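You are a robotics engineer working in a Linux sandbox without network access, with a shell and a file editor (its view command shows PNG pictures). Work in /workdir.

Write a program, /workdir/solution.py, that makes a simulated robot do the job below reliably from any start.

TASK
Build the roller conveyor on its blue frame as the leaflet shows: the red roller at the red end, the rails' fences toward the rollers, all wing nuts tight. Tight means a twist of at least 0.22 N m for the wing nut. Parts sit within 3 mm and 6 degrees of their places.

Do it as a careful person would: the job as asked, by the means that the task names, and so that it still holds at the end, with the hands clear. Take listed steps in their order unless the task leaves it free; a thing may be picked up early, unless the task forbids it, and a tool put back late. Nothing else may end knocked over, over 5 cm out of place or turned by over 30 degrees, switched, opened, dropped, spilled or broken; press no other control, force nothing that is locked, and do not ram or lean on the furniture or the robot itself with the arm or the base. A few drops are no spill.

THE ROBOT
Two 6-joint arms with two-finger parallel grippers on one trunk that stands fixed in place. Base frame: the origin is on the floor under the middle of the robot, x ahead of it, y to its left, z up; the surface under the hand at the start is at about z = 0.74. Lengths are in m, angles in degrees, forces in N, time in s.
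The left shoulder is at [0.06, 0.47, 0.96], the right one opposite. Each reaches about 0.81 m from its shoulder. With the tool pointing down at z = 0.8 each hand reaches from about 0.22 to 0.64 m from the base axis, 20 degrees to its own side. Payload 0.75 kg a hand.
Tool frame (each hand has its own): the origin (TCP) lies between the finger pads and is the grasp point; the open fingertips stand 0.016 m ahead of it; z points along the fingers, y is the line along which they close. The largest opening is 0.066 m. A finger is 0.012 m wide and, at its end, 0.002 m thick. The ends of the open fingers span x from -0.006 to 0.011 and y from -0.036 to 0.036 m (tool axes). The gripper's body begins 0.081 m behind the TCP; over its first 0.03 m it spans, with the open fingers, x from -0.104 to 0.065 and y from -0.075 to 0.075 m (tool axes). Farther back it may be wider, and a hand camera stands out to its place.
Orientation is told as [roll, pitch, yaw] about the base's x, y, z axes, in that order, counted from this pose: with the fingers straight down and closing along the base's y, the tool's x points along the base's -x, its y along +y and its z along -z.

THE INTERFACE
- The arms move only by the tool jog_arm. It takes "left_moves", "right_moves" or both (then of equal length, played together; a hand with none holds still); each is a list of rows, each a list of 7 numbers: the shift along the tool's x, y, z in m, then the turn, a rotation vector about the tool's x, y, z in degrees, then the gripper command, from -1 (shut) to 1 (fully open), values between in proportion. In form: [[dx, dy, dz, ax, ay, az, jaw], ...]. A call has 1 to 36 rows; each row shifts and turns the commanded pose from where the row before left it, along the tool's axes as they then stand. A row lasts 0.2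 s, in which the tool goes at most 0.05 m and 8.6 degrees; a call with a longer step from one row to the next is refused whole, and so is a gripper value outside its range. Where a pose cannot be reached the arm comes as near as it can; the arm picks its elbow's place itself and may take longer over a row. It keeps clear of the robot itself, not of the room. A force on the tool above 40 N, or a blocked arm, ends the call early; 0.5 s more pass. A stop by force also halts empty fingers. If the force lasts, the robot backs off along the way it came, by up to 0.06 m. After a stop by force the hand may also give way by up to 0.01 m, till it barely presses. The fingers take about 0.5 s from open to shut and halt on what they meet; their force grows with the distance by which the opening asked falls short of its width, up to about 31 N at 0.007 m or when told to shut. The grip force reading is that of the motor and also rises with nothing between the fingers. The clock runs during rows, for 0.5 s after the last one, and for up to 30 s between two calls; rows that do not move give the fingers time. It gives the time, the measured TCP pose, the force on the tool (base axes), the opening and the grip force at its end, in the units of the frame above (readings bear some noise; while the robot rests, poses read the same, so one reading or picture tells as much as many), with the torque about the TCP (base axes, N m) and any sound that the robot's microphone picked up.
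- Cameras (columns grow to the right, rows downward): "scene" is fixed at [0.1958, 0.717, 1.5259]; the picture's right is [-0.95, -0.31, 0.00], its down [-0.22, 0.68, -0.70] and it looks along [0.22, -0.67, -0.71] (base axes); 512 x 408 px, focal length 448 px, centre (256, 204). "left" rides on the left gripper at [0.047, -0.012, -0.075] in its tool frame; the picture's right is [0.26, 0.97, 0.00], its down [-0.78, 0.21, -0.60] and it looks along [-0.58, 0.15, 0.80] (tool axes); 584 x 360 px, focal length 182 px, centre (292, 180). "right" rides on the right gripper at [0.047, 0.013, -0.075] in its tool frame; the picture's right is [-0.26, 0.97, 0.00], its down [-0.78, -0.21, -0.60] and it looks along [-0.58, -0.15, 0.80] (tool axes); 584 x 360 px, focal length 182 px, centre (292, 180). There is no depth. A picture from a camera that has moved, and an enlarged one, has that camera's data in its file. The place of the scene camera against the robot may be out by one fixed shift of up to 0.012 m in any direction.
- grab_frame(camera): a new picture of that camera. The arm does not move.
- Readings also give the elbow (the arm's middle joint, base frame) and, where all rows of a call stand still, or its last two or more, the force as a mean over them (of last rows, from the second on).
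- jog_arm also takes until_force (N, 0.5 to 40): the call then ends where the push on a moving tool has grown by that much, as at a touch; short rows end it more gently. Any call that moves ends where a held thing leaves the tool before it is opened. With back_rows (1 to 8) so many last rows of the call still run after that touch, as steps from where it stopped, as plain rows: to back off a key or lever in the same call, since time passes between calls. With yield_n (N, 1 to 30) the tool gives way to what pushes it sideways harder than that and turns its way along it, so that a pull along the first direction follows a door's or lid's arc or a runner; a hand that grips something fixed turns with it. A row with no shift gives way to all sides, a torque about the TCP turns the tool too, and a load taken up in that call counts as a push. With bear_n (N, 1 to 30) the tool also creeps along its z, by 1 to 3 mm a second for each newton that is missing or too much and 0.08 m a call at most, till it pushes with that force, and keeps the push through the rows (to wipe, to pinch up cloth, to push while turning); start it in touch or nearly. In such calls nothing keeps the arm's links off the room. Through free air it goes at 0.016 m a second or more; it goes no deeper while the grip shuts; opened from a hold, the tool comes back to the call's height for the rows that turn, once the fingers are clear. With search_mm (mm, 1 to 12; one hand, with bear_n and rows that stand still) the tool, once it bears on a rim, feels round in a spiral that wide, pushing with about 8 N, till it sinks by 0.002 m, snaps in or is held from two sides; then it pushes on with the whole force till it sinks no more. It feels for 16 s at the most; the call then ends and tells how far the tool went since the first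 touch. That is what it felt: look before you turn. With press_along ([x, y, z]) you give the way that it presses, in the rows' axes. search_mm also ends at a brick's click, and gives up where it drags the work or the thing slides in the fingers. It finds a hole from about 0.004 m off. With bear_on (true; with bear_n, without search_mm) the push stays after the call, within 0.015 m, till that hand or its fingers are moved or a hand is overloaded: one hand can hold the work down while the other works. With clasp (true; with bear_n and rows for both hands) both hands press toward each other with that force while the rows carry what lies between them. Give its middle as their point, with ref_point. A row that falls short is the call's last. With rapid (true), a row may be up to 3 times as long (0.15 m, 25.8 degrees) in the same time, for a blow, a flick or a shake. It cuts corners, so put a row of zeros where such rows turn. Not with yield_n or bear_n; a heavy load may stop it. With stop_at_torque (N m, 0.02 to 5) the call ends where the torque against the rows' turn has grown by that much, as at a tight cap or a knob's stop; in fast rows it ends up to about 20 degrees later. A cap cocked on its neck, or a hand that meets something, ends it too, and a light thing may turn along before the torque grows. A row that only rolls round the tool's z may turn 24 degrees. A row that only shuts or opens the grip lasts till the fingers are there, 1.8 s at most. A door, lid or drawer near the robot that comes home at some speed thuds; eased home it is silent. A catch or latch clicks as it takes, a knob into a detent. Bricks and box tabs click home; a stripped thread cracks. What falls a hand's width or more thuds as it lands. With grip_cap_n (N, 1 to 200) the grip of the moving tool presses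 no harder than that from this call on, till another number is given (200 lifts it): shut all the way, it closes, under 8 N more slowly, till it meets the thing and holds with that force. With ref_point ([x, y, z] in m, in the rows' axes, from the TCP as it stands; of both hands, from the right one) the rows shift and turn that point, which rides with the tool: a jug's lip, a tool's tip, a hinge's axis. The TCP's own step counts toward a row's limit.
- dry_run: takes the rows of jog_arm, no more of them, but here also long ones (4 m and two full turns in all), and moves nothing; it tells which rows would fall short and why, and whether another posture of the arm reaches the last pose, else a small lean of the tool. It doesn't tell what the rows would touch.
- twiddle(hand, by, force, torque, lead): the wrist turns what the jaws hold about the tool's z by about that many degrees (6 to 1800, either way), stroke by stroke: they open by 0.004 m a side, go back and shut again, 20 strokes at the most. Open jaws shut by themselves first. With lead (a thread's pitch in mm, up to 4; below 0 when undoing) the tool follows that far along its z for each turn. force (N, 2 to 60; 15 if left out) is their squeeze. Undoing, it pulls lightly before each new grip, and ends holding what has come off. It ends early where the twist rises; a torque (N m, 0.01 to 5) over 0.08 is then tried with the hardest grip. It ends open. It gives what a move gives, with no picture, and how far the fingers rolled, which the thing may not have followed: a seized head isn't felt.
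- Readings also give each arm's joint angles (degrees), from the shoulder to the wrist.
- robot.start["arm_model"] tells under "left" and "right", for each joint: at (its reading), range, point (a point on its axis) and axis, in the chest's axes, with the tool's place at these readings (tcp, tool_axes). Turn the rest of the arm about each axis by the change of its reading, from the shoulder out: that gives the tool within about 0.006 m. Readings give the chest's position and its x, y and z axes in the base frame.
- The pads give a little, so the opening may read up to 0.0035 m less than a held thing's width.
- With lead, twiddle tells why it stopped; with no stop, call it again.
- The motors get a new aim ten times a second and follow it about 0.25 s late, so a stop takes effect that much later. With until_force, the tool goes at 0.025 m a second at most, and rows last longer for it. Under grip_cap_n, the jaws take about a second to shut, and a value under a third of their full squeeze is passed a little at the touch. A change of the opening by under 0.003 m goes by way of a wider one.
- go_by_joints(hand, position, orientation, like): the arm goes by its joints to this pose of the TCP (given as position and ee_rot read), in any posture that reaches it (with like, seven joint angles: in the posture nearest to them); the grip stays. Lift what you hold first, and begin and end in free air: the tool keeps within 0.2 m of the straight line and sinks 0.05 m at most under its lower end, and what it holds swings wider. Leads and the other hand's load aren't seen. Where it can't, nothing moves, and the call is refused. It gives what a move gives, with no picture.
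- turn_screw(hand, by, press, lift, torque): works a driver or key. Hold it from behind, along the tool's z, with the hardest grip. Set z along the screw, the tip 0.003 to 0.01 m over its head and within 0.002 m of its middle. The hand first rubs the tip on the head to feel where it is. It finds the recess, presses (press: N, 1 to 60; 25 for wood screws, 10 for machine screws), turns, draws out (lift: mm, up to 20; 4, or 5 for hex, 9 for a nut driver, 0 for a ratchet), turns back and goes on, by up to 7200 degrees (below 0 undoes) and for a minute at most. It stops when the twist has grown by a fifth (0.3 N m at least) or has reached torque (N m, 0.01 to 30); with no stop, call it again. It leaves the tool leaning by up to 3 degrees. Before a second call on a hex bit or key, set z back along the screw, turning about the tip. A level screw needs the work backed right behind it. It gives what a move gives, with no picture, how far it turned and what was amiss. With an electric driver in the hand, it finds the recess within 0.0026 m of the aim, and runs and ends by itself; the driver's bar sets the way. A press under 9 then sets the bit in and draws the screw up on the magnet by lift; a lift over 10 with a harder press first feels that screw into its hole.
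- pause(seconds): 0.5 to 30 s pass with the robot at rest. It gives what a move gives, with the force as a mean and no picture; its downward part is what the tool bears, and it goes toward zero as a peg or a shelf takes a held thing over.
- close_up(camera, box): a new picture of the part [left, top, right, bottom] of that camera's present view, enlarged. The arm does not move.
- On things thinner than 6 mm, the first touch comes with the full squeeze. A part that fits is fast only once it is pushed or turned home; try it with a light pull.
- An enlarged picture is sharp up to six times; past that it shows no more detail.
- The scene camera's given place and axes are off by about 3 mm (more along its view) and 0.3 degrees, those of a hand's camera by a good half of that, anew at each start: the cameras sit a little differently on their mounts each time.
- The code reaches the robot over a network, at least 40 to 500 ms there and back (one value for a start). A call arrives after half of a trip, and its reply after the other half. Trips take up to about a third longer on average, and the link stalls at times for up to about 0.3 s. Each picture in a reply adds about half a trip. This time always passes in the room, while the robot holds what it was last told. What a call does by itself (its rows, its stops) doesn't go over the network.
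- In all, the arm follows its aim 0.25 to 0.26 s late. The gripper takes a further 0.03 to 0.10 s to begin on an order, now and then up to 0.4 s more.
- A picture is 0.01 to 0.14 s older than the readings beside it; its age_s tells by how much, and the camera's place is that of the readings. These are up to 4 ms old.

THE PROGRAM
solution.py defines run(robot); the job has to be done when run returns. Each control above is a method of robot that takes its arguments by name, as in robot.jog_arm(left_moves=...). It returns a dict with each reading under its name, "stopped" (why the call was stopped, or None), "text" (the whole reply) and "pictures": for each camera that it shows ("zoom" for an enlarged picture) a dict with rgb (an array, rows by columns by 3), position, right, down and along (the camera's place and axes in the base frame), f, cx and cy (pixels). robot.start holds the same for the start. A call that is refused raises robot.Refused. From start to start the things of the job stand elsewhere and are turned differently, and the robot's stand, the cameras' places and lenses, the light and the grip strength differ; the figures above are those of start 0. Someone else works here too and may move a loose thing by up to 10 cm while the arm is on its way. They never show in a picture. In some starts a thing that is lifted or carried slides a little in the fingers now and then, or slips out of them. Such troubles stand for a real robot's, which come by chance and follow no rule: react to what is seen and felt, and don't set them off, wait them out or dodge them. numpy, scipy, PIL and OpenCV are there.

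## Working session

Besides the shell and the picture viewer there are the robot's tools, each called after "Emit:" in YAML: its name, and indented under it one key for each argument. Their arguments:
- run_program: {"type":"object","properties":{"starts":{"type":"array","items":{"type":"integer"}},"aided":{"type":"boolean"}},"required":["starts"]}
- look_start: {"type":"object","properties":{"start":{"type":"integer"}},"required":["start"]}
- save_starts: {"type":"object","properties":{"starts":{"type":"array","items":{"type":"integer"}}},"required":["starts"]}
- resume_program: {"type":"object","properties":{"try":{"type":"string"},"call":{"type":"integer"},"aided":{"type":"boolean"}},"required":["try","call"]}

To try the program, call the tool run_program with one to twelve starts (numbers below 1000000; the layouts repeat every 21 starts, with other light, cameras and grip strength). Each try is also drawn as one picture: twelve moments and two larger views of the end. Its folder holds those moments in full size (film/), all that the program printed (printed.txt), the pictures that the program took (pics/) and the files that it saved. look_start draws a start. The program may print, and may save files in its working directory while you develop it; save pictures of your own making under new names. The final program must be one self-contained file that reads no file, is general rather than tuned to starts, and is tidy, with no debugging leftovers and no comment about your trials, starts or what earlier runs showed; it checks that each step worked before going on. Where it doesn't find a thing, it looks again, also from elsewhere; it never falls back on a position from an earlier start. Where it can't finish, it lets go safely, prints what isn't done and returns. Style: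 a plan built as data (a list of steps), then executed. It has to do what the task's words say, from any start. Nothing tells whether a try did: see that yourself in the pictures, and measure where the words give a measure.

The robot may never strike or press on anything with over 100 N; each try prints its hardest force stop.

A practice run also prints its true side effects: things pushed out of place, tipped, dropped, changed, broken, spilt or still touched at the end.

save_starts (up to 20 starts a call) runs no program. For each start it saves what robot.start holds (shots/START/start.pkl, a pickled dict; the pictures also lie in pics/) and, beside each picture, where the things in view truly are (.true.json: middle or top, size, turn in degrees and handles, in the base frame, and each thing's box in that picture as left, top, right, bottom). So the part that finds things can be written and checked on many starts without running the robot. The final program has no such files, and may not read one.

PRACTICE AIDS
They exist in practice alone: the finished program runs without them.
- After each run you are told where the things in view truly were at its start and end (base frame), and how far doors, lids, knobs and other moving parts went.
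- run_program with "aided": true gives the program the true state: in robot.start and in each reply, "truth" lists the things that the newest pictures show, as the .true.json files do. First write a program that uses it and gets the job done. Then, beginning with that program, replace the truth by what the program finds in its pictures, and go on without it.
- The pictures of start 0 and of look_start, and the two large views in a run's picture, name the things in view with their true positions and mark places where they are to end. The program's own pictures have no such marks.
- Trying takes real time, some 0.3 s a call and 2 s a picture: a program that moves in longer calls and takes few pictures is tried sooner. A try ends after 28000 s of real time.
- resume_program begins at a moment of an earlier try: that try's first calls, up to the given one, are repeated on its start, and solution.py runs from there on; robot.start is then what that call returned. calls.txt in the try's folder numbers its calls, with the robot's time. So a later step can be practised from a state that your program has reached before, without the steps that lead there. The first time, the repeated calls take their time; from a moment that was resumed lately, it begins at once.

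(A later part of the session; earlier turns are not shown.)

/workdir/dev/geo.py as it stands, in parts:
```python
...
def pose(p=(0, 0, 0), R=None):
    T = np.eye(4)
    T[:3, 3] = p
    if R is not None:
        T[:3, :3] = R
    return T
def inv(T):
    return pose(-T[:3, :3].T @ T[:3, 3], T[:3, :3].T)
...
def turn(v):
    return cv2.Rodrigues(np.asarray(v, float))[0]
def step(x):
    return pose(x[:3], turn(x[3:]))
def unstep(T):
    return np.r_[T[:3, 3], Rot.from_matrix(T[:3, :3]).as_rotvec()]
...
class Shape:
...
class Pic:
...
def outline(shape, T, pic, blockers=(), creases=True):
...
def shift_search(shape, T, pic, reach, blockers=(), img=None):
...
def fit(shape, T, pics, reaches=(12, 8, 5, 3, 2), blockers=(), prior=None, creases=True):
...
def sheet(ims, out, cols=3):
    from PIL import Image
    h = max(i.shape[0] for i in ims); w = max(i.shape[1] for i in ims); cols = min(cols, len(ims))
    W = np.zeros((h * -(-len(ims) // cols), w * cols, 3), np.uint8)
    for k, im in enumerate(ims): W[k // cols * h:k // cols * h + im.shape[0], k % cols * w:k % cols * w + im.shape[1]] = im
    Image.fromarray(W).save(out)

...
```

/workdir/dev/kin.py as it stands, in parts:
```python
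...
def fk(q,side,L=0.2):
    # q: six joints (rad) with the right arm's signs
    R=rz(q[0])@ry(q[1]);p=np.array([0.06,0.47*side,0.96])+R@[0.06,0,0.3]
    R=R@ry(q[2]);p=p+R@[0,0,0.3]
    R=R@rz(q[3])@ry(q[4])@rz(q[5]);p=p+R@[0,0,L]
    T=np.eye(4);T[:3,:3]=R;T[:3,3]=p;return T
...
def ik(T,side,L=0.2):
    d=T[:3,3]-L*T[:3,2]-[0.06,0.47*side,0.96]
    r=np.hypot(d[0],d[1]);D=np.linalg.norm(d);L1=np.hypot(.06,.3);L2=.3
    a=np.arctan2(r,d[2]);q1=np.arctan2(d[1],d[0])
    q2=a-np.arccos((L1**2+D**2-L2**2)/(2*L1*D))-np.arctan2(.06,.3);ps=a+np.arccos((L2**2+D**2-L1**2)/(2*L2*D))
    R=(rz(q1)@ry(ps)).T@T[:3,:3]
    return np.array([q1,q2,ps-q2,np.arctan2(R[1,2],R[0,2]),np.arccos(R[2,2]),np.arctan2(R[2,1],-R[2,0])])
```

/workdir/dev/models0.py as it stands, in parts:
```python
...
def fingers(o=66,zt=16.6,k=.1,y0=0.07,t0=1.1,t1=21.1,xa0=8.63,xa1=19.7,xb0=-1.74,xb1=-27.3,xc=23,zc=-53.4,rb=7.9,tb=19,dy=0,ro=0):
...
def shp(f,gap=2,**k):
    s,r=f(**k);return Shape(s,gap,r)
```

Emit:
run_program:
  starts: [0,6,9]

```text
start 0: the program ran to its end; ended at 148 s after 221 calls; force stops 0; side effects: none; picture: runs/007_start0/film.png
truly, at the start (base frame, m): saddle bush middle [0.43, -0.294, 0.754], turned 36.0 degrees; saddle bush middle [0.534, -0.198, 0.754], turned 50.0 degrees; saddle bush middle [0.479, -0.209, 0.754], turned 124.0 degrees; saddle bush middle [0.305, -0.125, 0.754], turned -143.0 degrees; saddle bush middle [0.518, -0.123, 0.754], turned -145.0 degrees; saddle bush middle [0.577, -0.262, 0.754], turned 82.0 degrees; saddle bush middle [0.351, -0.254, 0.754], turned 166.0 degrees; saddle bush middle [0.588, -0.139, 0.754], turned -17.0 degrees; steel roller middle [0.365, 0.336, 0.775], turned 6.0 degrees; steel roller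 middle [0.58, 0.359, 0.775], turned 6.0 degrees; steel roller middle [0.509, 0.351, 0.775], turned 6.0 degrees; brake roller middle [0.437, 0.343, 0.775], turned 6.0 degrees; guide rail middle [0.391, 0.053, 0.755], turned -90.0 degrees; guide rail middle [0.333, 0.07, 0.755], turned -86.0 degrees; wing nut middle [0.417, -0.184, 0.75], turned -162.0 degrees; wing nut middle [0.499, -0.278, 0.75], turned 4.0 degrees
truly, at the end (base frame, m): saddle bush middle [0.43, -0.294, 0.754], turned 36.0 degrees; saddle bush middle [0.534, -0.198, 0.754], turned 50.0 degrees; saddle bush middle [0.305, -0.125, 0.754], turned -143.0 degrees; saddle bush middle [0.577, -0.262, 0.754], turned 82.0 degrees; saddle bush middle [0.351, -0.254, 0.754], turned 166.0 degrees; saddle bush middle [0.588, -0.139, 0.754], turned -17.0 degrees; steel roller middle [0.365, 0.336, 0.775], turned 6.0 degrees; steel roller middle [0.58, 0.359, 0.775], turned 6.0 degrees; steel roller middle [0.509, 0.351, 0.775], turned 6.0 degrees; brake roller middle [0.437, 0.343, 0.775], turned 6.0 degrees; guide rail middle [0.391, 0.053, 0.755], turned -90.0 degrees; guide rail middle [0.333, 0.07, 0.755], turned -86.0 degrees; wing nut middle [0.499, -0.278, 0.75], turned 4.0 degrees; wing nut middle [0.46, -0.344, 0.75], turned 32.0 degrees; wing nut middle [0.659, -0.295, 0.75], turned -56.0 degrees; roller cradle middle [0.473, 0.347, 0.752], turned -84.0 degrees
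1797954745.8764508 1797954867.5053809

start 6: the program ran to its end; ended at 250 s after 221 calls; force stops 0; side effects: none; picture: runs/007_start6/film.png
truly, at the start (base frame, m): saddle bush middle [0.676, -0.267, 0.754], turned -146.0 degrees; saddle bush middle [0.316, -0.342, 0.754], turned 45.0 degrees; saddle bush middle [0.53, -0.375, 0.754], turned -111.0 degrees; saddle bush middle [0.649, -0.394, 0.754], turned 23.0 degrees; saddle bush middle [0.352, -0.269, 0.754], turned -106.0 degrees; saddle bush middle [0.667, -0.327, 0.754], turned -34.0 degrees; saddle bush middle [0.294, -0.297, 0.754], turned -127.0 degrees; saddle bush middle [0.571, -0.324, 0.754], turned 154.0 degrees; steel roller middle [0.416, 0.28, 0.775], turned 13.0 degrees; steel roller middle [0.626, 0.33, 0.775], turned 13.0 degrees; steel roller middle [0.556, 0.314, 0.775], turned 13.0 degrees; brake roller middle [0.486, 0.297, 0.775], turned 13.0 degrees; guide rail middle [0.363, -0.067, 0.755], turned -89.0 degrees; guide rail middle [0.295, -0.001, 0.755], turned -92.0 degrees; wing nut middle [0.356, -0.361, 0.75], turned -93.0 degrees; wing nut middle [0.347, -0.415, 0.75], turned -17.0 degrees
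truly, at the end (base frame, m): saddle bush middle [0.676, -0.267, 0.754], turned -146.0 degrees; saddle bush middle [0.316, -0.342, 0.754], turned 45.0 degrees; saddle bush middle [0.53, -0.375, 0.754], turned -111.0 degrees; saddle bush middle [0.649, -0.394, 0.754], turned 23.0 degrees; saddle bush middle [0.352, -0.269, 0.754], turned -106.0 degrees; saddle bush middle [0.667, -0.327, 0.754], turned -34.0 degrees; saddle bush middle [0.294, -0.297, 0.754], turned -127.0 degrees; saddle bush middle [0.571, -0.324, 0.754], turned 154.0 degrees; steel roller middle [0.416, 0.28, 0.775], turned 13.0 degrees; steel roller middle [0.626, 0.33, 0.775], turned 13.0 degrees; steel roller middle [0.556, 0.314, 0.775], turned 13.0 degrees; brake roller middle [0.486, 0.297, 0.775], turned 13.0 degrees; guide rail middle [0.363, -0.067, 0.755], turned -89.0 degrees; guide rail middle [0.295, -0.001, 0.755], turned -92.0 degrees; wing nut middle [0.356, -0.361, 0.75], turned -93.0 degrees; wing nut middle [0.347, -0.415, 0.75], turned -17.0 degrees
1797954746.096143 1797954913.7422657

start 9: the program ran to its end; ended at 154 s after 221 calls; force stops 0; side effects: none; picture: runs/007_start9/film.png
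truly, at the start (base frame, m): saddle bush middle [0.376, -0.287, 0.754], turned -118.0 degrees; saddle bush middle [0.432, -0.402, 0.754], turned 3.0 degrees; saddle bush middle [0.485, -0.237, 0.754], turned -97.0 degrees; saddle bush middle [0.425, -0.337, 0.754], turned 121.0 degrees; saddle bush middle [0.367, -0.333, 0.754], turned 27.0 degrees; saddle bush middle [0.436, -0.234, 0.754], turned 140.0 degrees; saddle bush middle [0.342, -0.382, 0.754], turned 149.0 degrees; saddle bush middle [0.683, -0.238, 0.754], turned -9.0 degrees; steel roller middle [0.317, 0.258, 0.775], turned -2.0 degrees; steel roller middle [0.533, 0.252, 0.775], turned -2.0 degrees; steel roller middle [0.461, 0.254, 0.775], turned -2.0 degrees; brake roller middle [0.389, 0.256, 0.775], turned -2.0 degrees; guide rail middle [0.378, -0.023, 0.755], turned -86.0 degrees; guide rail middle [0.304, -0.11, 0.755], turned -90.0 degrees; wing nut middle [0.373, -0.229, 0.75], turned -57.0 degrees; wing nut middle [0.512, -0.4, 0.75], turned -27.0 degrees
truly, at the end (base frame, m): saddle bush middle [0.376, -0.287, 0.754], turned -118.0 degrees; saddle bush middle [0.432, -0.402, 0.754], turned 3.0 degrees; saddle bush middle [0.485, -0.237, 0.754], turned -97.0 degrees; saddle bush middle [0.425, -0.337, 0.754], turned 121.0 degrees; saddle bush middle [0.367, -0.333, 0.754], turned 27.0 degrees; saddle bush middle [0.436, -0.234, 0.754], turned 140.0 degrees; saddle bush middle [0.342, -0.382, 0.754], turned 149.0 degrees; saddle bush middle [0.683, -0.238, 0.754], turned -9.0 degrees; steel roller middle [0.317, 0.258, 0.775], turned -2.0 degrees; steel roller middle [0.533, 0.252, 0.775], turned -2.0 degrees; steel roller middle [0.461, 0.254, 0.775], turned -2.0 degrees; brake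 roller middle [0.389, 0.256, 0.775], turned -2.0 degrees; guide rail middle [0.378, -0.023, 0.755], turned -86.0 degrees; guide rail middle [0.304, -0.11, 0.755], turned -90.0 degrees; wing nut middle [0.373, -0.229, 0.75], turned -57.0 degrees; wing nut middle [0.512, -0.4, 0.75], turned -27.0 degrees
1797954747.0247183 1797954870.0929966
```

```bash
cd /workdir/dev; export OMP_NUM_THREADS=1 OPENBLAS_NUM_THREADS=1
cat > id1.py <<'EOF'
from models0 import *
import basic,pickle,sys
from kin import fk,ik
def chroma(pic):
    I=pic.img+8;return np.dstack([np.clip((I[...,2]-I[...,0])/I.sum(2),0.02,.12),np.clip((I[...,0]-I[...,1])/I.sum(2),.2,.3)])*1000
F=shp(frame,3);FG=shp(fingers,5);s_,_=fingers();BL=Shape(s_,1)
keep=(BL.solid%2==0)&(BL.pts[:,2]>-.035)
for k in('pts','n1','n2','along','solid','sharp'):setattr(BL,k,getattr(BL,k)[keep])
for s in(0,6,9):
    h,sd,L,st=pickle.load(open(f'/workdir/runs/007_start{s}/id.pkl','rb'))
    x=pickle.load(open('frames0.pkl','rb'))[s];W=pose([x[0],x[1],.74],turn([0,0,x[2]]))
    Ms=[inv(Pic(e['pic']).T)@basic.pose(e['read'],h) for e in L if e['pic']]
    M=Ms[0]@step(np.mean([unstep(inv(Ms[0])@m) for m in Ms],0));print('mount sd',np.std([unstep(inv(Ms[0])@m) for m in Ms],0)*([1e3]*3+[57.3]*3))
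    M1,q,H=fit(BL,M,[Pic(e['pic']) for e in L[-10:]],prior=np.diag(1/np.array([.003]*3+[.003]*3)**2),creases=False)
    out=[];T=None
    for e in L:
        qr=ik(basic.pose(e['read'],h),sd);o=dict(tag=e['tag'],c=e['qs'][-1],q=qr,t=e['read']['clock'],F=np.r_[e['read'][h+'_ft_force'],e['read'][h+'_moment']])
        if e['pic']:
            pic=Pic(e['pic']);bl=[(FG,M1,.001)]
            if T is None:T0=inv(pic.T)@W
            else:T0=M1@inv(fk(qr+dq,sd))@W
            T,d=shift_search(F,T0,pic,30 if T is None else 8,bl,chroma(pic));T,q,H=fit(F,T,[pic],blockers=bl,creases=False,reaches=(14,10,8,5,3,2,2))
            o['T']=W@inv(T)@M1;o['qt']=ik(o['T'],sd);o['qual']=q;o['sd']=np.sqrt(np.diag(np.linalg.inv(H)))
            if q>.7 or not out:dq=o['qt']-qr
        out.append(o)
    pickle.dump((sd,out),open(f'id_{s}.pkl','wb'))
    print(s,np.round([o['qual'] for o in out if 'qual' in o],2)[::4])
EOF
python3 id1.py; cat > plot.py <<'EOF'
import numpy as np,cv2
COL=[(0,0,255),(0,150,0),(255,0,0),(0,150,200),(200,0,200),(0,0,0)]
def panel(series,title='',w=300,h=230,line=True):
    im=np.full((h,w,3),255,np.uint8)
    X=np.concatenate([s[0] for s in series]);Y=np.concatenate([s[1] for s in series]);x0,x1,y0,y1=X.min(),X.max(),Y.min(),Y.max()
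    f=lambda x,y:(int(10+(x-x0)/(x1-x0+1e-9)*(w-20)),int(h-18-(y-y0)/(y1-y0+1e-9)*(h-36)))
    if y0<0<y1:cv2.line(im,f(x0,0),f(x1,0),(200,200,200))
    for s,c in zip(series,COL):
        p=[f(*a) for a in zip(*s)]
        if line:cv2.polylines(im,[np.array(p)],False,c,1,cv2.LINE_AA)
        for a in p:cv2.circle(im,a,2,c,-1)
    cv2.putText(im,title,(5,12),0,.42,(0,0,0),1,cv2.LINE_AA);cv2.putText(im,f'x {x0:.2f}..{x1:.2f}  y {y0:.2f}..{y1:.2f}',(5,h-4),0,.42,(0,0,0),1,cv2.LINE_AA);cv2.rectangle(im,(0,0),(w-1,h-1),(150,150,150))
    return im
EOF
cat > id2.py <<'EOF'
from geo import *
from plot import panel
import pickle
ims=[]
for s in(0,6,9):
    sd,out=pickle.load(open(f'id_{s}.pkl','rb'))
    S=[o for o in out if o['tag']=='stair'];c,q,qt=[np.degrees([o[k] for o in S]) for k in('c','q','qt')]
    for j in range(6):ims.append(panel([(c[:,j]-c[0,j],q[:,j]-c[0,j]),(c[:,j]-c[0,j],qt[:,j]-c[0,j]-np.median(qt-q,0)[j])],f's{s} j{j} off {np.median(qt-q,0)[j]:.2f}'))
    i=[k for k,o in enumerate(out) if o['tag']=='step'];c,q=[np.degrees([out[n][k] for n in i]) for k in('c','q')];q0=np.degrees([out[n-1]['q'] for n in i])
    for j in range(6):ims.append(panel([((c-q0)[:,j],(q-q0)[:,j])],f's{s} j{j} step',line=False))
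sheet(ims,'/tmp/a.png',6)
EOF
python3 id2.py
```

```text
mount sd [0.1942 0.2227 0.171  0.057  0.0472 0.0366]Traceback (most recent call last):
  File "/workdir/dev/id1.py", line 22, in <module>
    T,d=shift_search(F,T0,pic,30 if T is None else 8,bl,chroma(pic));T,q,H=fit(F,T,[pic],blockers=bl,creases=False,reaches=(14,10,8,5,3,2,2))
        ~~~~~~~~~~~~^^^^^^^^^^^^^^^^^^^^^^^^^^^^^^^^^^^^^^^^^^^^^^^^
  File "/workdir/dev/geo.py", line 135, in shift_search
    d = np.array(np.unravel_index(S.argmax(), S.shape))[::-1] - reach
                                  ^^^^^^^^
AttributeError: 'int' object has no attribute 'argmax'
Traceback (most recent call last):
  File "/workdir/dev/id2.py", line 6, in <module>
    sd,out=pickle.load(open(f'id_{s}.pkl','rb'))
                       ~~~~^^^^^^^^^^^^^^^^^^^^
FileNotFoundError: [Errno 2] No such file or directory: 'id_0.pkl'
```

View /tmp/a.png

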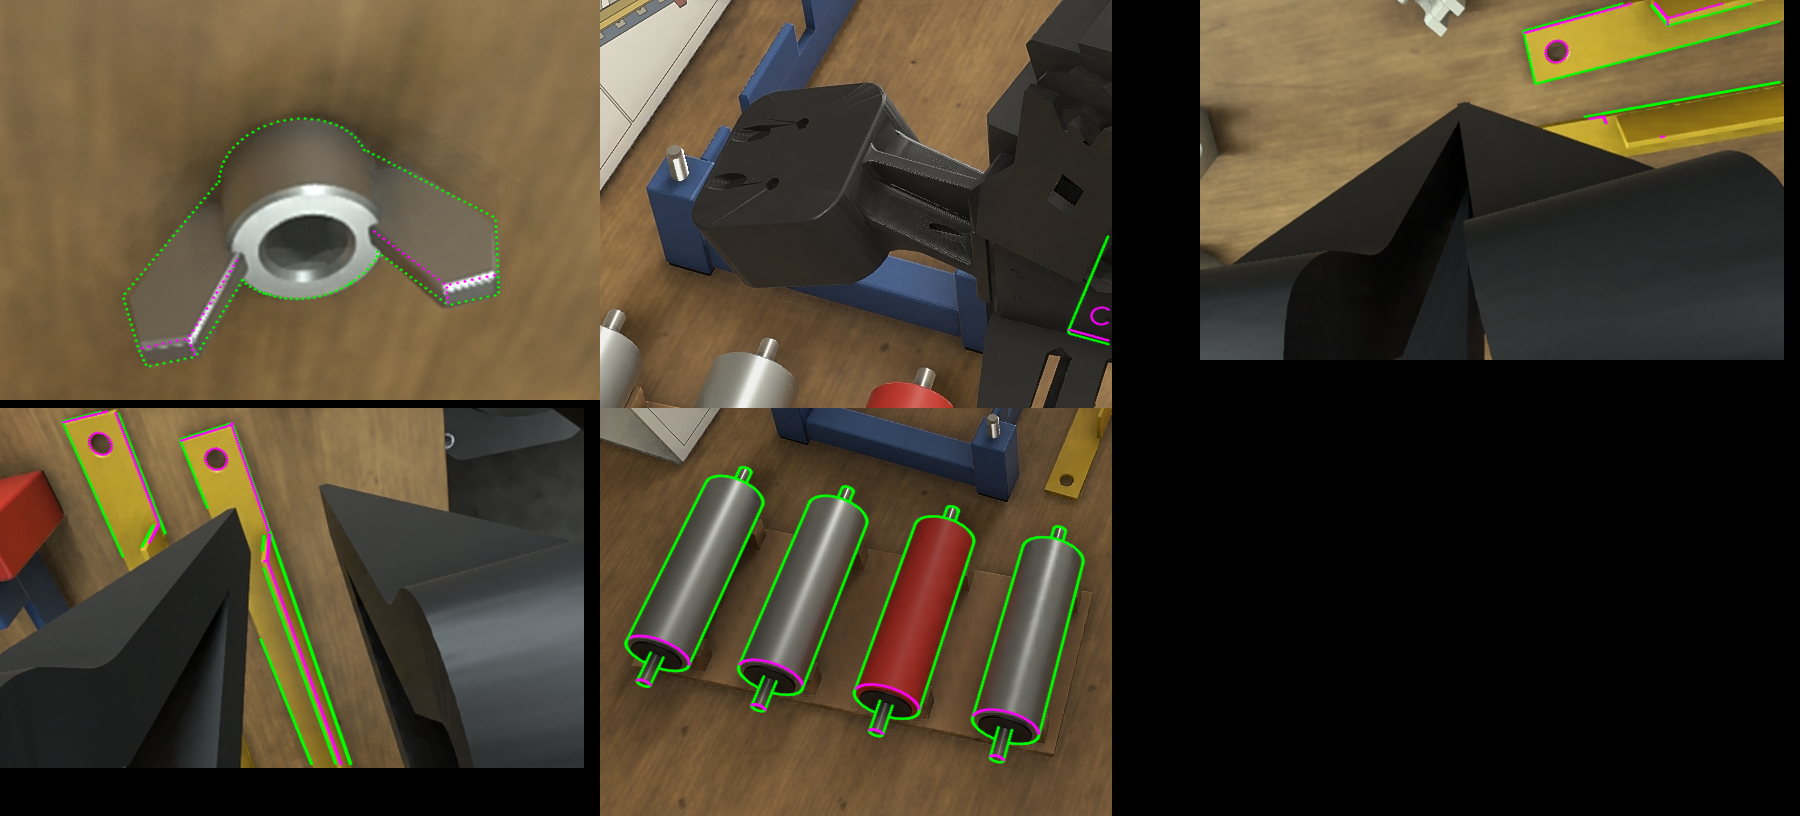

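```bash
cd /workdir/dev; export OMP_NUM_THREADS=1 OPENBLAS_NUM_THREADS=1; python3 - <<'EOF'
s=open('id1.py').read()
s=s.replace("            T,d=shift_search","            if len(outline(F,T0,pic,bl)[0])<100:print('skip',len(out),np.degrees(qr).round(),np.degrees(dq));out.append(o);continue\n            T,d=shift_search").replace("if q>.7 or not out:","if (q>.7 and np.isfinite(o['qt']).all()) or not out:")
open('id1.py','w').write(s)
EOF
python3 id1.py && python3 id2.py
```

```text
mount sd [0.1942 0.2227 0.171  0.057  0.0472 0.0366]
skip 112 [-29.   1. 123.   9.  72. -29.] [ 1.5708 -0.5648  1.3347 -0.4131 -2.0307 -1.9039]
0 [0.85 0.85 0.85 0.88 0.9  0.87 0.85 0.85 0.83 0.88 0.87 0.85 0.87 0.87 0.85 0.85 0.9  0.79 0.91 0.85 0.88 0.85]
mount sd [0.2372 0.2646 0.2338 0.0511 0.0537 0.0442]
6 [0.88 0.89 0.87 0.87 0.87 0.88 0.88 0.88 0.87 0.88 0.88 0.88 0.89 0.88 0.88 0.89 0.88 0.91 0.92 0.93 0.87 0.92 0.93]
mount sd [0.2098 0.1862 0.1748 0.0489 0.0382 0.0391]
9 [0.5  0.52 0.49 0.51 0.5  0.53 0.5  0.5  0.51 0.52 0.52 0.52 0.49 0.51 0.55 0.54 0.53 0.86 0.93 0.52 0.84 0.88 0.91]
```

View /tmp/a.png

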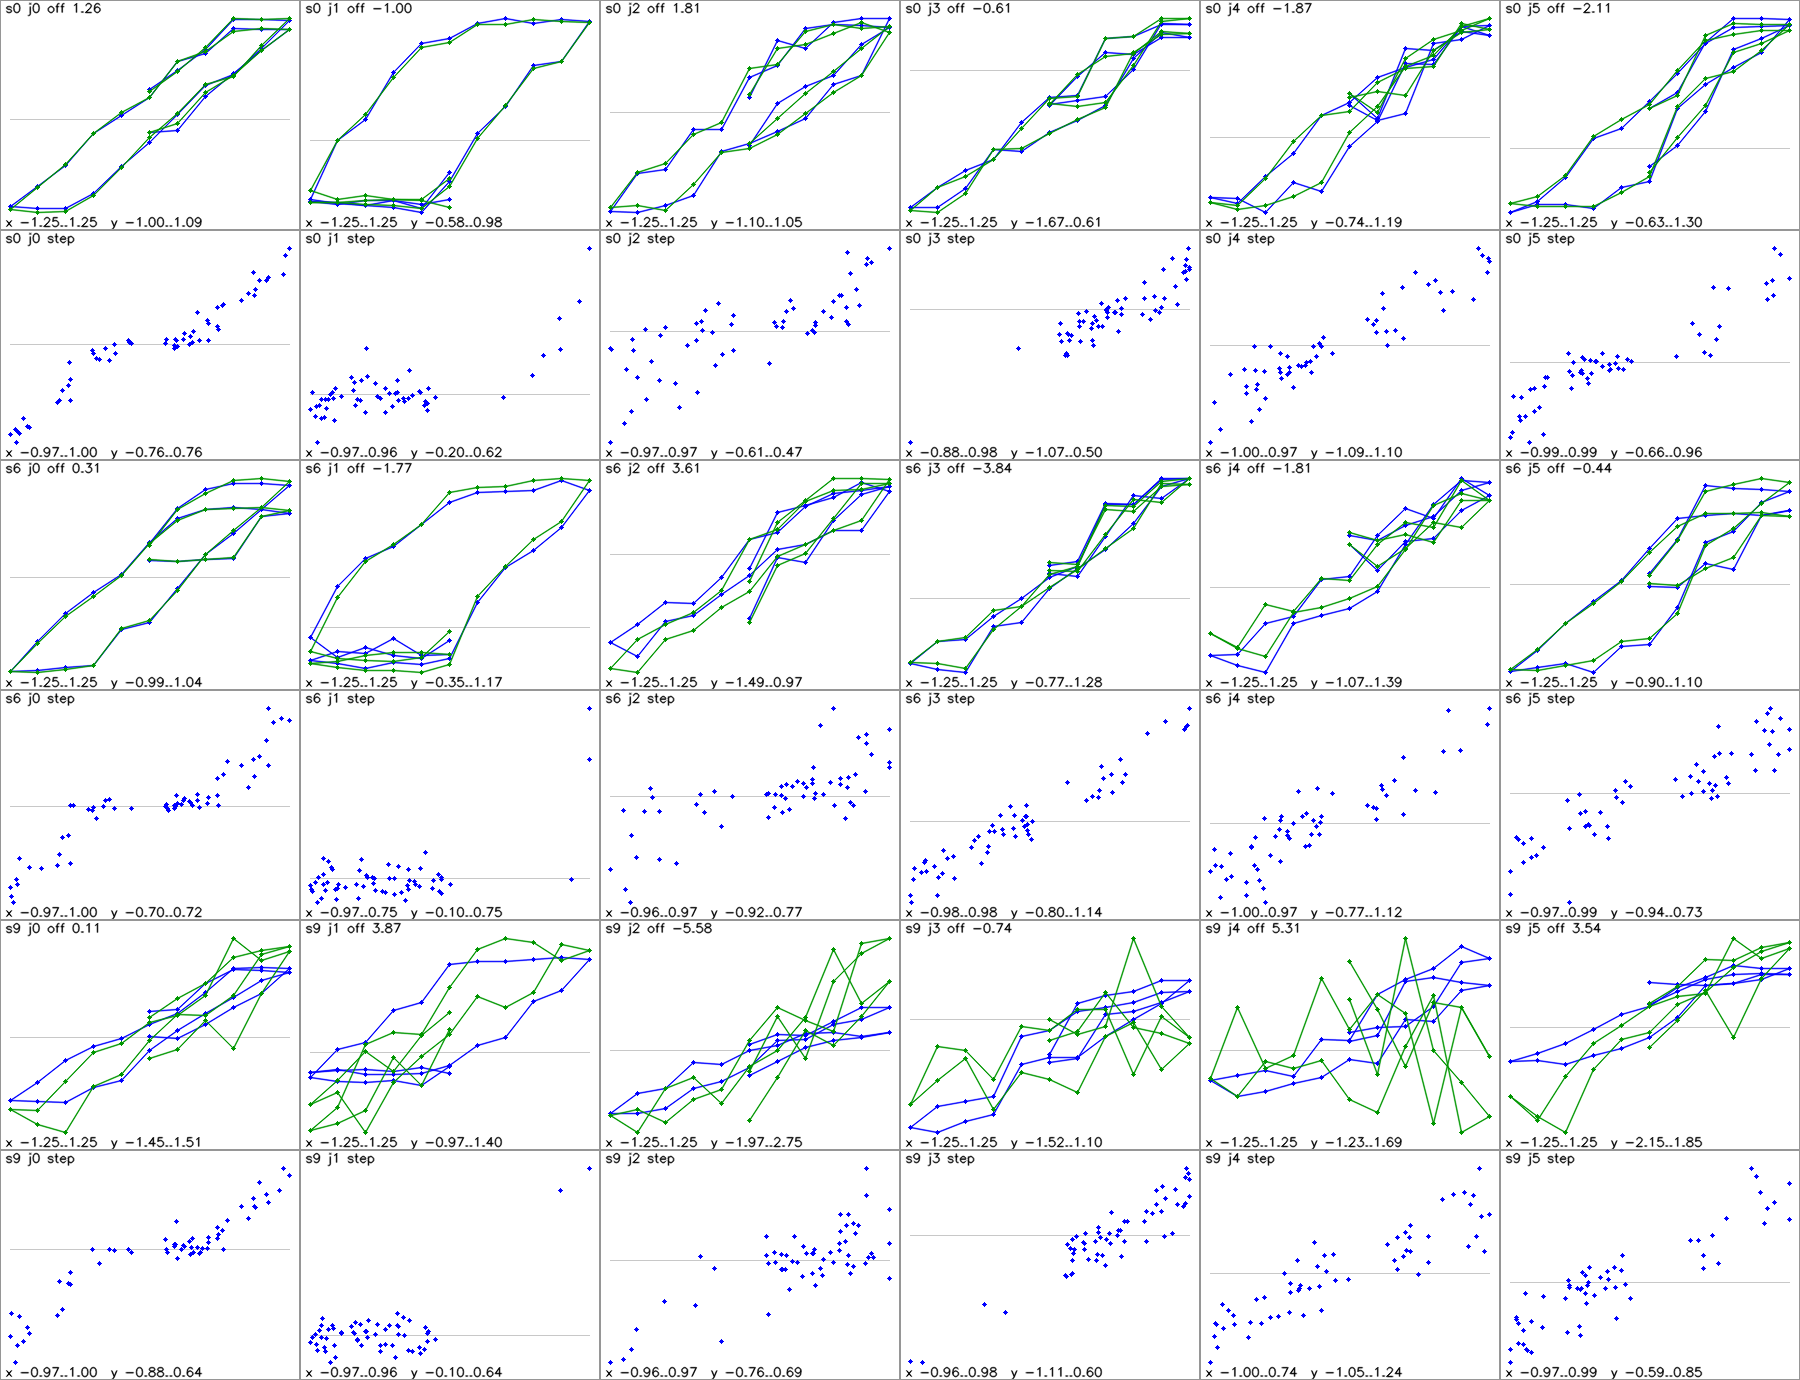

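```bash
cd /workdir/dev; python3 - <<'EOF'
import pickle,numpy as np
np.set_printoptions(precision=2,suppress=True,linewidth=200)
for s in(0,6):
    sd,out=pickle.load(open(f'id_{s}.pkl','rb'))
    P=[o for o in out if o['tag']=='pose' and o.get('qual',0)>.8]
    for o in sorted(P,key=lambda o:o['q'][1])[::2]:print(np.degrees(o['q']).round(),np.degrees(o['qt']-o['q']),np.degrees(o['c']-o['q']))
    H=[o for o in out if o['tag'] in('hold','centre')]
    if s==0:
      for o in H:print(o['tag'],o['t'],np.degrees(o['q']-H[0]['q']),np.degrees(o['qt']-o['q']) if 'qt' in o else '')
    print(out[0]['sd']*([1e3]*3+[57.3]*3))
EOF
```

```text
[-35.  -8. 133.  -8.  40. -27.] [ 1.76 -1.35  1.45 -1.06 -1.25 -1.33] [-0.16  0.28 -0.05  0.61 -0.29 -0.6 ]
[-57.  -7. 117.   5.  56.  34.] [ 0.8  -1.37  1.5  -0.46 -1.3  -2.73] [ 0.01  0.28 -0.59 -0.42 -0.25  0.81]
[ -4.   7. 114. -31.  56.  48.] [ 2.46 -0.17  0.67 -1.11 -0.46 -0.46] [-0.04  0.38 -1.08  1.14  0.   -1.27]
[-40.  14. 105.  16.  73. -11.] [ 1.46 -1.42  2.04 -0.58 -2.14 -2.04] [ 0.13 -0.49  0.51  0.81  0.12 -0.24]
[-55.  18. 100.  19.  71. -11.] [ 0.78 -1.06  1.91 -0.3  -2.02 -3.12] [ 0.21  0.58 -0.49  0.34  0.12 -0.43]
[-38.  19.  84. -17.  59.  59.] [ 1.31 -1.18  1.98 -0.96 -1.58 -1.74] [-0.25  0.37 -0.64  0.84 -0.23 -0.67]
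[-32.  20.  94. -16.  55. -11.] [ 1.31 -1.1   2.   -0.89 -2.04 -1.71] [ 0.12  0.35 -0.53  0.71 -0.2  -0.73]
[-17.  24.  94.  -3.  63.  82.] [ 1.26 -0.99  1.93 -0.36 -2.27 -2.44] [-0.09  0.36 -0.05  1.13  0.13 -0.62]
[-56.  33.  60.  16.  97. -50.] [ 0.87 -2.44  4.37 -0.51 -3.59 -3.1 ] [-0.11  0.12 -0.19  0.27 -0.03 -0.28]
hold 33.8 [0. 0. 0. 0. 0. 0.] 
hold 34.6 [-0.03  0.03 -0.05 -0.    0.02 -0.03] 
hold 35.3 [-0.03  0.05 -0.1   0.    0.05 -0.03] 
hold 36.1 [-0.04  0.07 -0.14  0.    0.07 -0.04] 
hold 36.8 [-0.05  0.07 -0.16  0.    0.09 -0.05] 
hold 37.6 [-0.05  0.1  -0.2   0.    0.11 -0.05] 
centre 38.5 [-0.06  0.1  -0.24 -0.42 -0.01  0.03] 
centre 39.3 [-0.07  0.04 -0.16 -0.42 -0.05 -0.08] [ 1.31 -0.98  1.79 -0.61 -1.79 -2.  ]
centre 40.1 [-0.1   0.06 -0.18 -0.33  0.02 -0.16] 
centre 40.8 [-0.07  0.1  -0.26 -0.4   0.13 -0.1 ] [ 1.31 -1.04  1.9  -0.63 -1.94 -2.  ]
centre 41.7 [-0.07  0.11 -0.25 -0.4   0.12 -0.1 ] 
centre 42.4 [-0.07  0.11 -0.25 -0.4   0.12 -0.1 ] [ 1.32 -1.04  1.87 -0.65 -1.89 -1.98]
centre 43.2 [-0.07  0.11 -0.25 -0.4   0.12 -0.1 ] 
centre 44.0 [-0.08  0.1  -0.23 -0.4   0.11 -0.11] [ 1.3  -1.03  1.87 -0.62 -1.9  -2.03]
[0.17 0.13 0.25 0.08 0.15 0.05]
[ 42. -17. 143.   0.  27. -43.] [-1.77 -2.21  2.05 -0.01  0.16 -5.5 ] [ 0.31 -0.58  0.68  0.82 -0.1  -0.99]
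[ 17.  -5. 130.  21.  63.   4.] [-1.19 -0.55  1.31 -4.44 -0.42 -1.73] [-0.39 -0.2   0.29 -0.25 -0.08  0.49]
[ 32.   2. 120. -27.  43.  20.] [-0.91 -1.91  3.01 -4.   -2.77 -0.89] [ 0.2   0.39  0.35 -1.09  0.22  1.26]
[ 44.   5. 111. -16.  55. -30.] [ 0.07 -2.02  3.11 -3.96 -1.59 -0.22] [-0.41 -0.95  0.61  0.13 -0.43 -0.52]
[ 54.   6. 117. -18.  62.  62.] [-0.62 -1.77  1.11 -2.4   0.61 -2.05] [-0.3  -1.39  1.06  0.05  0.04 -0.24]
[ 65.  10. 104.  -8.  50. -11.] [ 0.81 -2.62  4.04 -3.42 -1.5   0.09] [ 0.5   0.48 -0.18  0.31 -0.39  0.09]
[ 53.  13.  97.  19.  63. -47.] [ 0.37 -2.36  3.86 -3.23 -0.99 -1.12] [ 0.22 -1.51  0.58  0.4   0.06  0.22]
[20. 18. 99. 10. 74. 12.] [-1.15  0.55 -1.1  -3.73  2.52 -2.02] [-0.44  0.41 -0.52 -0.44 -0.2   0.33]
[19. 22. 90.  9. 77.  0.] [-0.04 -0.85  1.46 -4.45 -0.33 -0.74] [-0.28 -0.28  0.52 -0.35 -0.21  0.46]
[ 54.  25.  78. -15.  75. -15.] [ 0.91 -2.56  4.67 -4.06 -2.25  0.96] [ 0.04  0.46 -0.57 -0.05 -0.01 -0.1 ]
[ 48.  32.  74. -17.  78.  41.] [ 0.56 -2.64  5.07 -3.95 -2.78  0.71] [-0.22  0.2  -0.33  0.01  0.17  0.37]
[41. 41. 48.  6. 99. -2.] [ 0.58 -3.11  5.86 -3.96 -2.51 -0.28] [ 0.24 -0.44  0.52 -0.2  -0.51 -0.15]
[0.17 0.12 0.23 0.07 0.14 0.04]
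```

```bash
cd /workdir/dev; cat > id3.py <<'EOF'
from geo import *
import pickle
from kin import fk,ik
from scipy.optimize import least_squares
np.set_printoptions(precision=2,suppress=True,linewidth=200)
U=np.array([1e3]*3+[57.3]*3)
def grav(q,sd):
    def E(q):
        T=fk(q,sd);w=T[2,3]-.2*T[2,2];e=.96+.306*np.cos(q[1]+.197)
        return 9.8*(.8*.7*e+.75*(e+w)/2+1.0*(w+.08*T[2,2]-.01*T[2,0]))
    return np.array([-(E(q+1e-5*np.eye(6)[j])-E(q))/1e-5 for j in range(6)])
for s in(0,6,9):
    sd,out=pickle.load(open(f'id_{s}.pkl','rb'))
    P=[o for o in out if o['tag']=='pose' and o.get('qual',0)>.8 and (o['sd']*U)[:3].max()<1.5]
    print('start',s,len(P))
    for name,use in(('tool','wt'),('off','wo'),('off+tool','wot'),('off+grav','wog'),('off+grav+tool','wogt'),('+base','wogtb'),('+gain','wogtbk')):
        def res(x,raw=False):
            R=[]
            for o in P:
                q=o['q']+np.radians(x[:6]+x[6:12]*grav(o['q'],sd)+x[24:30]*(o['q']-P[0]['q']))
                T=step(x[12:18]/U)@pose([-.5,0,-.74])@fk(q,sd)@step(x[18:24]/U)
                R.append(unstep(T@inv(pose([-.5,0,-.74])@o['T']))*U)
            R=np.array(R)
            if raw:return R
            sg=np.r_[[3 if 'o' in use else 1e-4]*6,[.5 if 'g' in use else 1e-4]*6,[15,15,15 if 'b' in use else .5,*[2 if 'b' in use else 1e-4]*2,3],[3 if 't' in use else 1e-4]*6,[2 if 'k' in use else 1e-4]*6]
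            return np.r_[(R/(np.array([o['sd'] for o in P])*U+[.3,.3,.3,.05,.05,.05])).ravel(),x/sg]
        o=least_squares(res,np.zeros(30),loss='soft_l1');R=res(o.x,True)
        print(f'{name:14}',1.48*np.median(abs(R),0),round(o.cost,1))
        if name in('off+grav','+base'):print('    ',*o.x.reshape(5,6)[:4])
EOF
python3 id3.py
```

```text
start 0 16
tool           [2.13 1.42 2.37 0.53 0.46 0.22] 157.1
off            [0.59 0.56 1.03 0.21 0.23 0.08] 32.5
off+tool       [0.28 0.54 0.69 0.17 0.17 0.12] 22.6
off+grav       [0.57 0.47 1.02 0.18 0.2  0.08] 31.4
     [ 0.65  0.26 -0.12 -0.48 -1.25 -2.91] [-0.   -0.02  0.01  0.09 -0.1  -0.15] [-3.9   7.22 -0.15 -0.   -0.   -0.11] [-0. -0. -0.  0.  0. -0.]
off+grav+tool  [0.26 0.44 0.68 0.15 0.18 0.12] 22.4
+base          [0.25 0.43 0.51 0.16 0.1  0.11] 19.5
     [ 0.69  0.59  0.07 -0.41 -1.27 -1.46] [-0.   -0.01 -0.07  0.15 -0.03 -0.09] [-3.62  6.89  2.77 -0.21 -0.35 -0.1 ] [-0.37  0.18 -0.58  0.25  0.07 -1.46]
+gain          [0.54 0.14 0.53 0.16 0.09 0.1 ] 17.3
start 6 18
tool           [5.15 3.97 7.2  1.24 1.1  0.66] 564.4
off            [0.5  0.26 0.43 0.14 0.14 0.08] 19.0
off+tool       [0.46 0.28 0.38 0.14 0.14 0.07] 18.2
off+grav       [0.36 0.34 0.39 0.12 0.11 0.07] 17.4
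     [ 0.9   0.64 -0.42 -3.66 -0.01  0.99] [ 0.   -0.02 -0.01  0.13  0.05 -0.19] [ -9.49 -11.55  -0.24  -0.    -0.     0.99] [-0. -0.  0.  0.  0.  0.]
off+grav+tool  [0.38 0.29 0.4  0.13 0.13 0.06] 17.1
+base          [0.33 0.19 0.32 0.11 0.14 0.09] 13.7
     [ 0.88 -0.58  0.22 -3.61  0.05  0.48] [ 0.    0.02 -0.07  0.06  0.04 -0.13] [ -9.43 -11.66  -7.81  -0.44   0.19   1.  ] [-0.05 -0.31 -0.63 -0.07  0.02  0.48]
+gain          [0.31 0.22 0.3  0.12 0.16 0.07] 13.3
start 9 16
tool           [3.92 4.11 4.66 0.71 0.94 0.52] 366.1
off            [0.48 0.34 0.44 0.09 0.13 0.14] 28.5
off+tool       [0.56 0.31 0.4  0.08 0.12 0.16] 27.7
off+grav       [0.52 0.36 0.42 0.08 0.12 0.15] 28.4
     [-0.75 -0.13  0.18  2.65 -0.63  1.89] [ 0.    0.   -0.03 -0.05  0.02 -0.2 ] [ -1.87 -10.7   -0.33   0.    -0.     1.39] [ 0. -0.  0. -0. -0.  0.]
off+grav+tool  [0.59 0.33 0.36 0.08 0.12 0.15] 27.4
+base          [0.62 0.24 0.34 0.07 0.13 0.13] 25.1
     [-0.75 -0.22  0.39  2.64 -0.48  0.95] [-0.    0.02 -0.08 -0.04 -0.04 -0.12] [-1.3  -9.59 -0.86  0.15 -0.19  1.39] [ 0.03 -0.51 -1.45 -0.07  0.01  0.95]
+gain          [0.54 0.23 0.38 0.08 0.12 0.09] 22.9
```

```bash
cd /workdir/dev
cat > id4.py <<'EOF'
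from geo import *
from plot import panel
import pickle
from kin import fk,ik
np.set_printoptions(precision=2,suppress=True,linewidth=200)
def J(q,sd):
    T=fk(q,sd);c=[]
    for j in range(6):
        x=unstep(inv(T)@fk(q+1e-5*np.eye(6)[j],sd))/1e-5;c.append(np.r_[T[:3,:3]@x[:3],T[:3,:3]@x[3:]])
    return np.array(c).T
ims=[]
for s in(0,6):
    sd,out=pickle.load(open(f'id_{s}.pkl','rb'))
    tau=np.array([-J(o['q'],sd).T@o['F'] for o in out]);e=np.degrees([o['c']-o['q'] for o in out]);n=len(out)-24
    k=[np.polyfit(e[:n,j],tau[:n,j],1) for j in range(6)]
    print(np.array(k).T*[[57.3],[1]])
    for j in range(6):ims.append(panel([(e[:n,j],tau[:n,j]),(e[n:,j],tau[n:,j])],f's{s} j{j} tau vs c-q',line=False,h=200))
    for j in range(6):ims.append(panel([(np.arange(len(e)),e[:,j]-tau[:,j]/k[j][0])],f's{s} j{j} resid deg',h=200))
sheet(ims,'/tmp/a.png',6)
EOF
python3 id4.py
```

```text
[[ 21.93  31.97 225.99  23.01 112.84  10.6 ]
 [ -0.01  -0.18   0.01  -0.22   0.42   0.03]]
[[ 32.45  28.15  99.57  19.48 131.6   10.47]
 [  0.02   0.01  -0.26   0.07   0.74  -0.01]]
```

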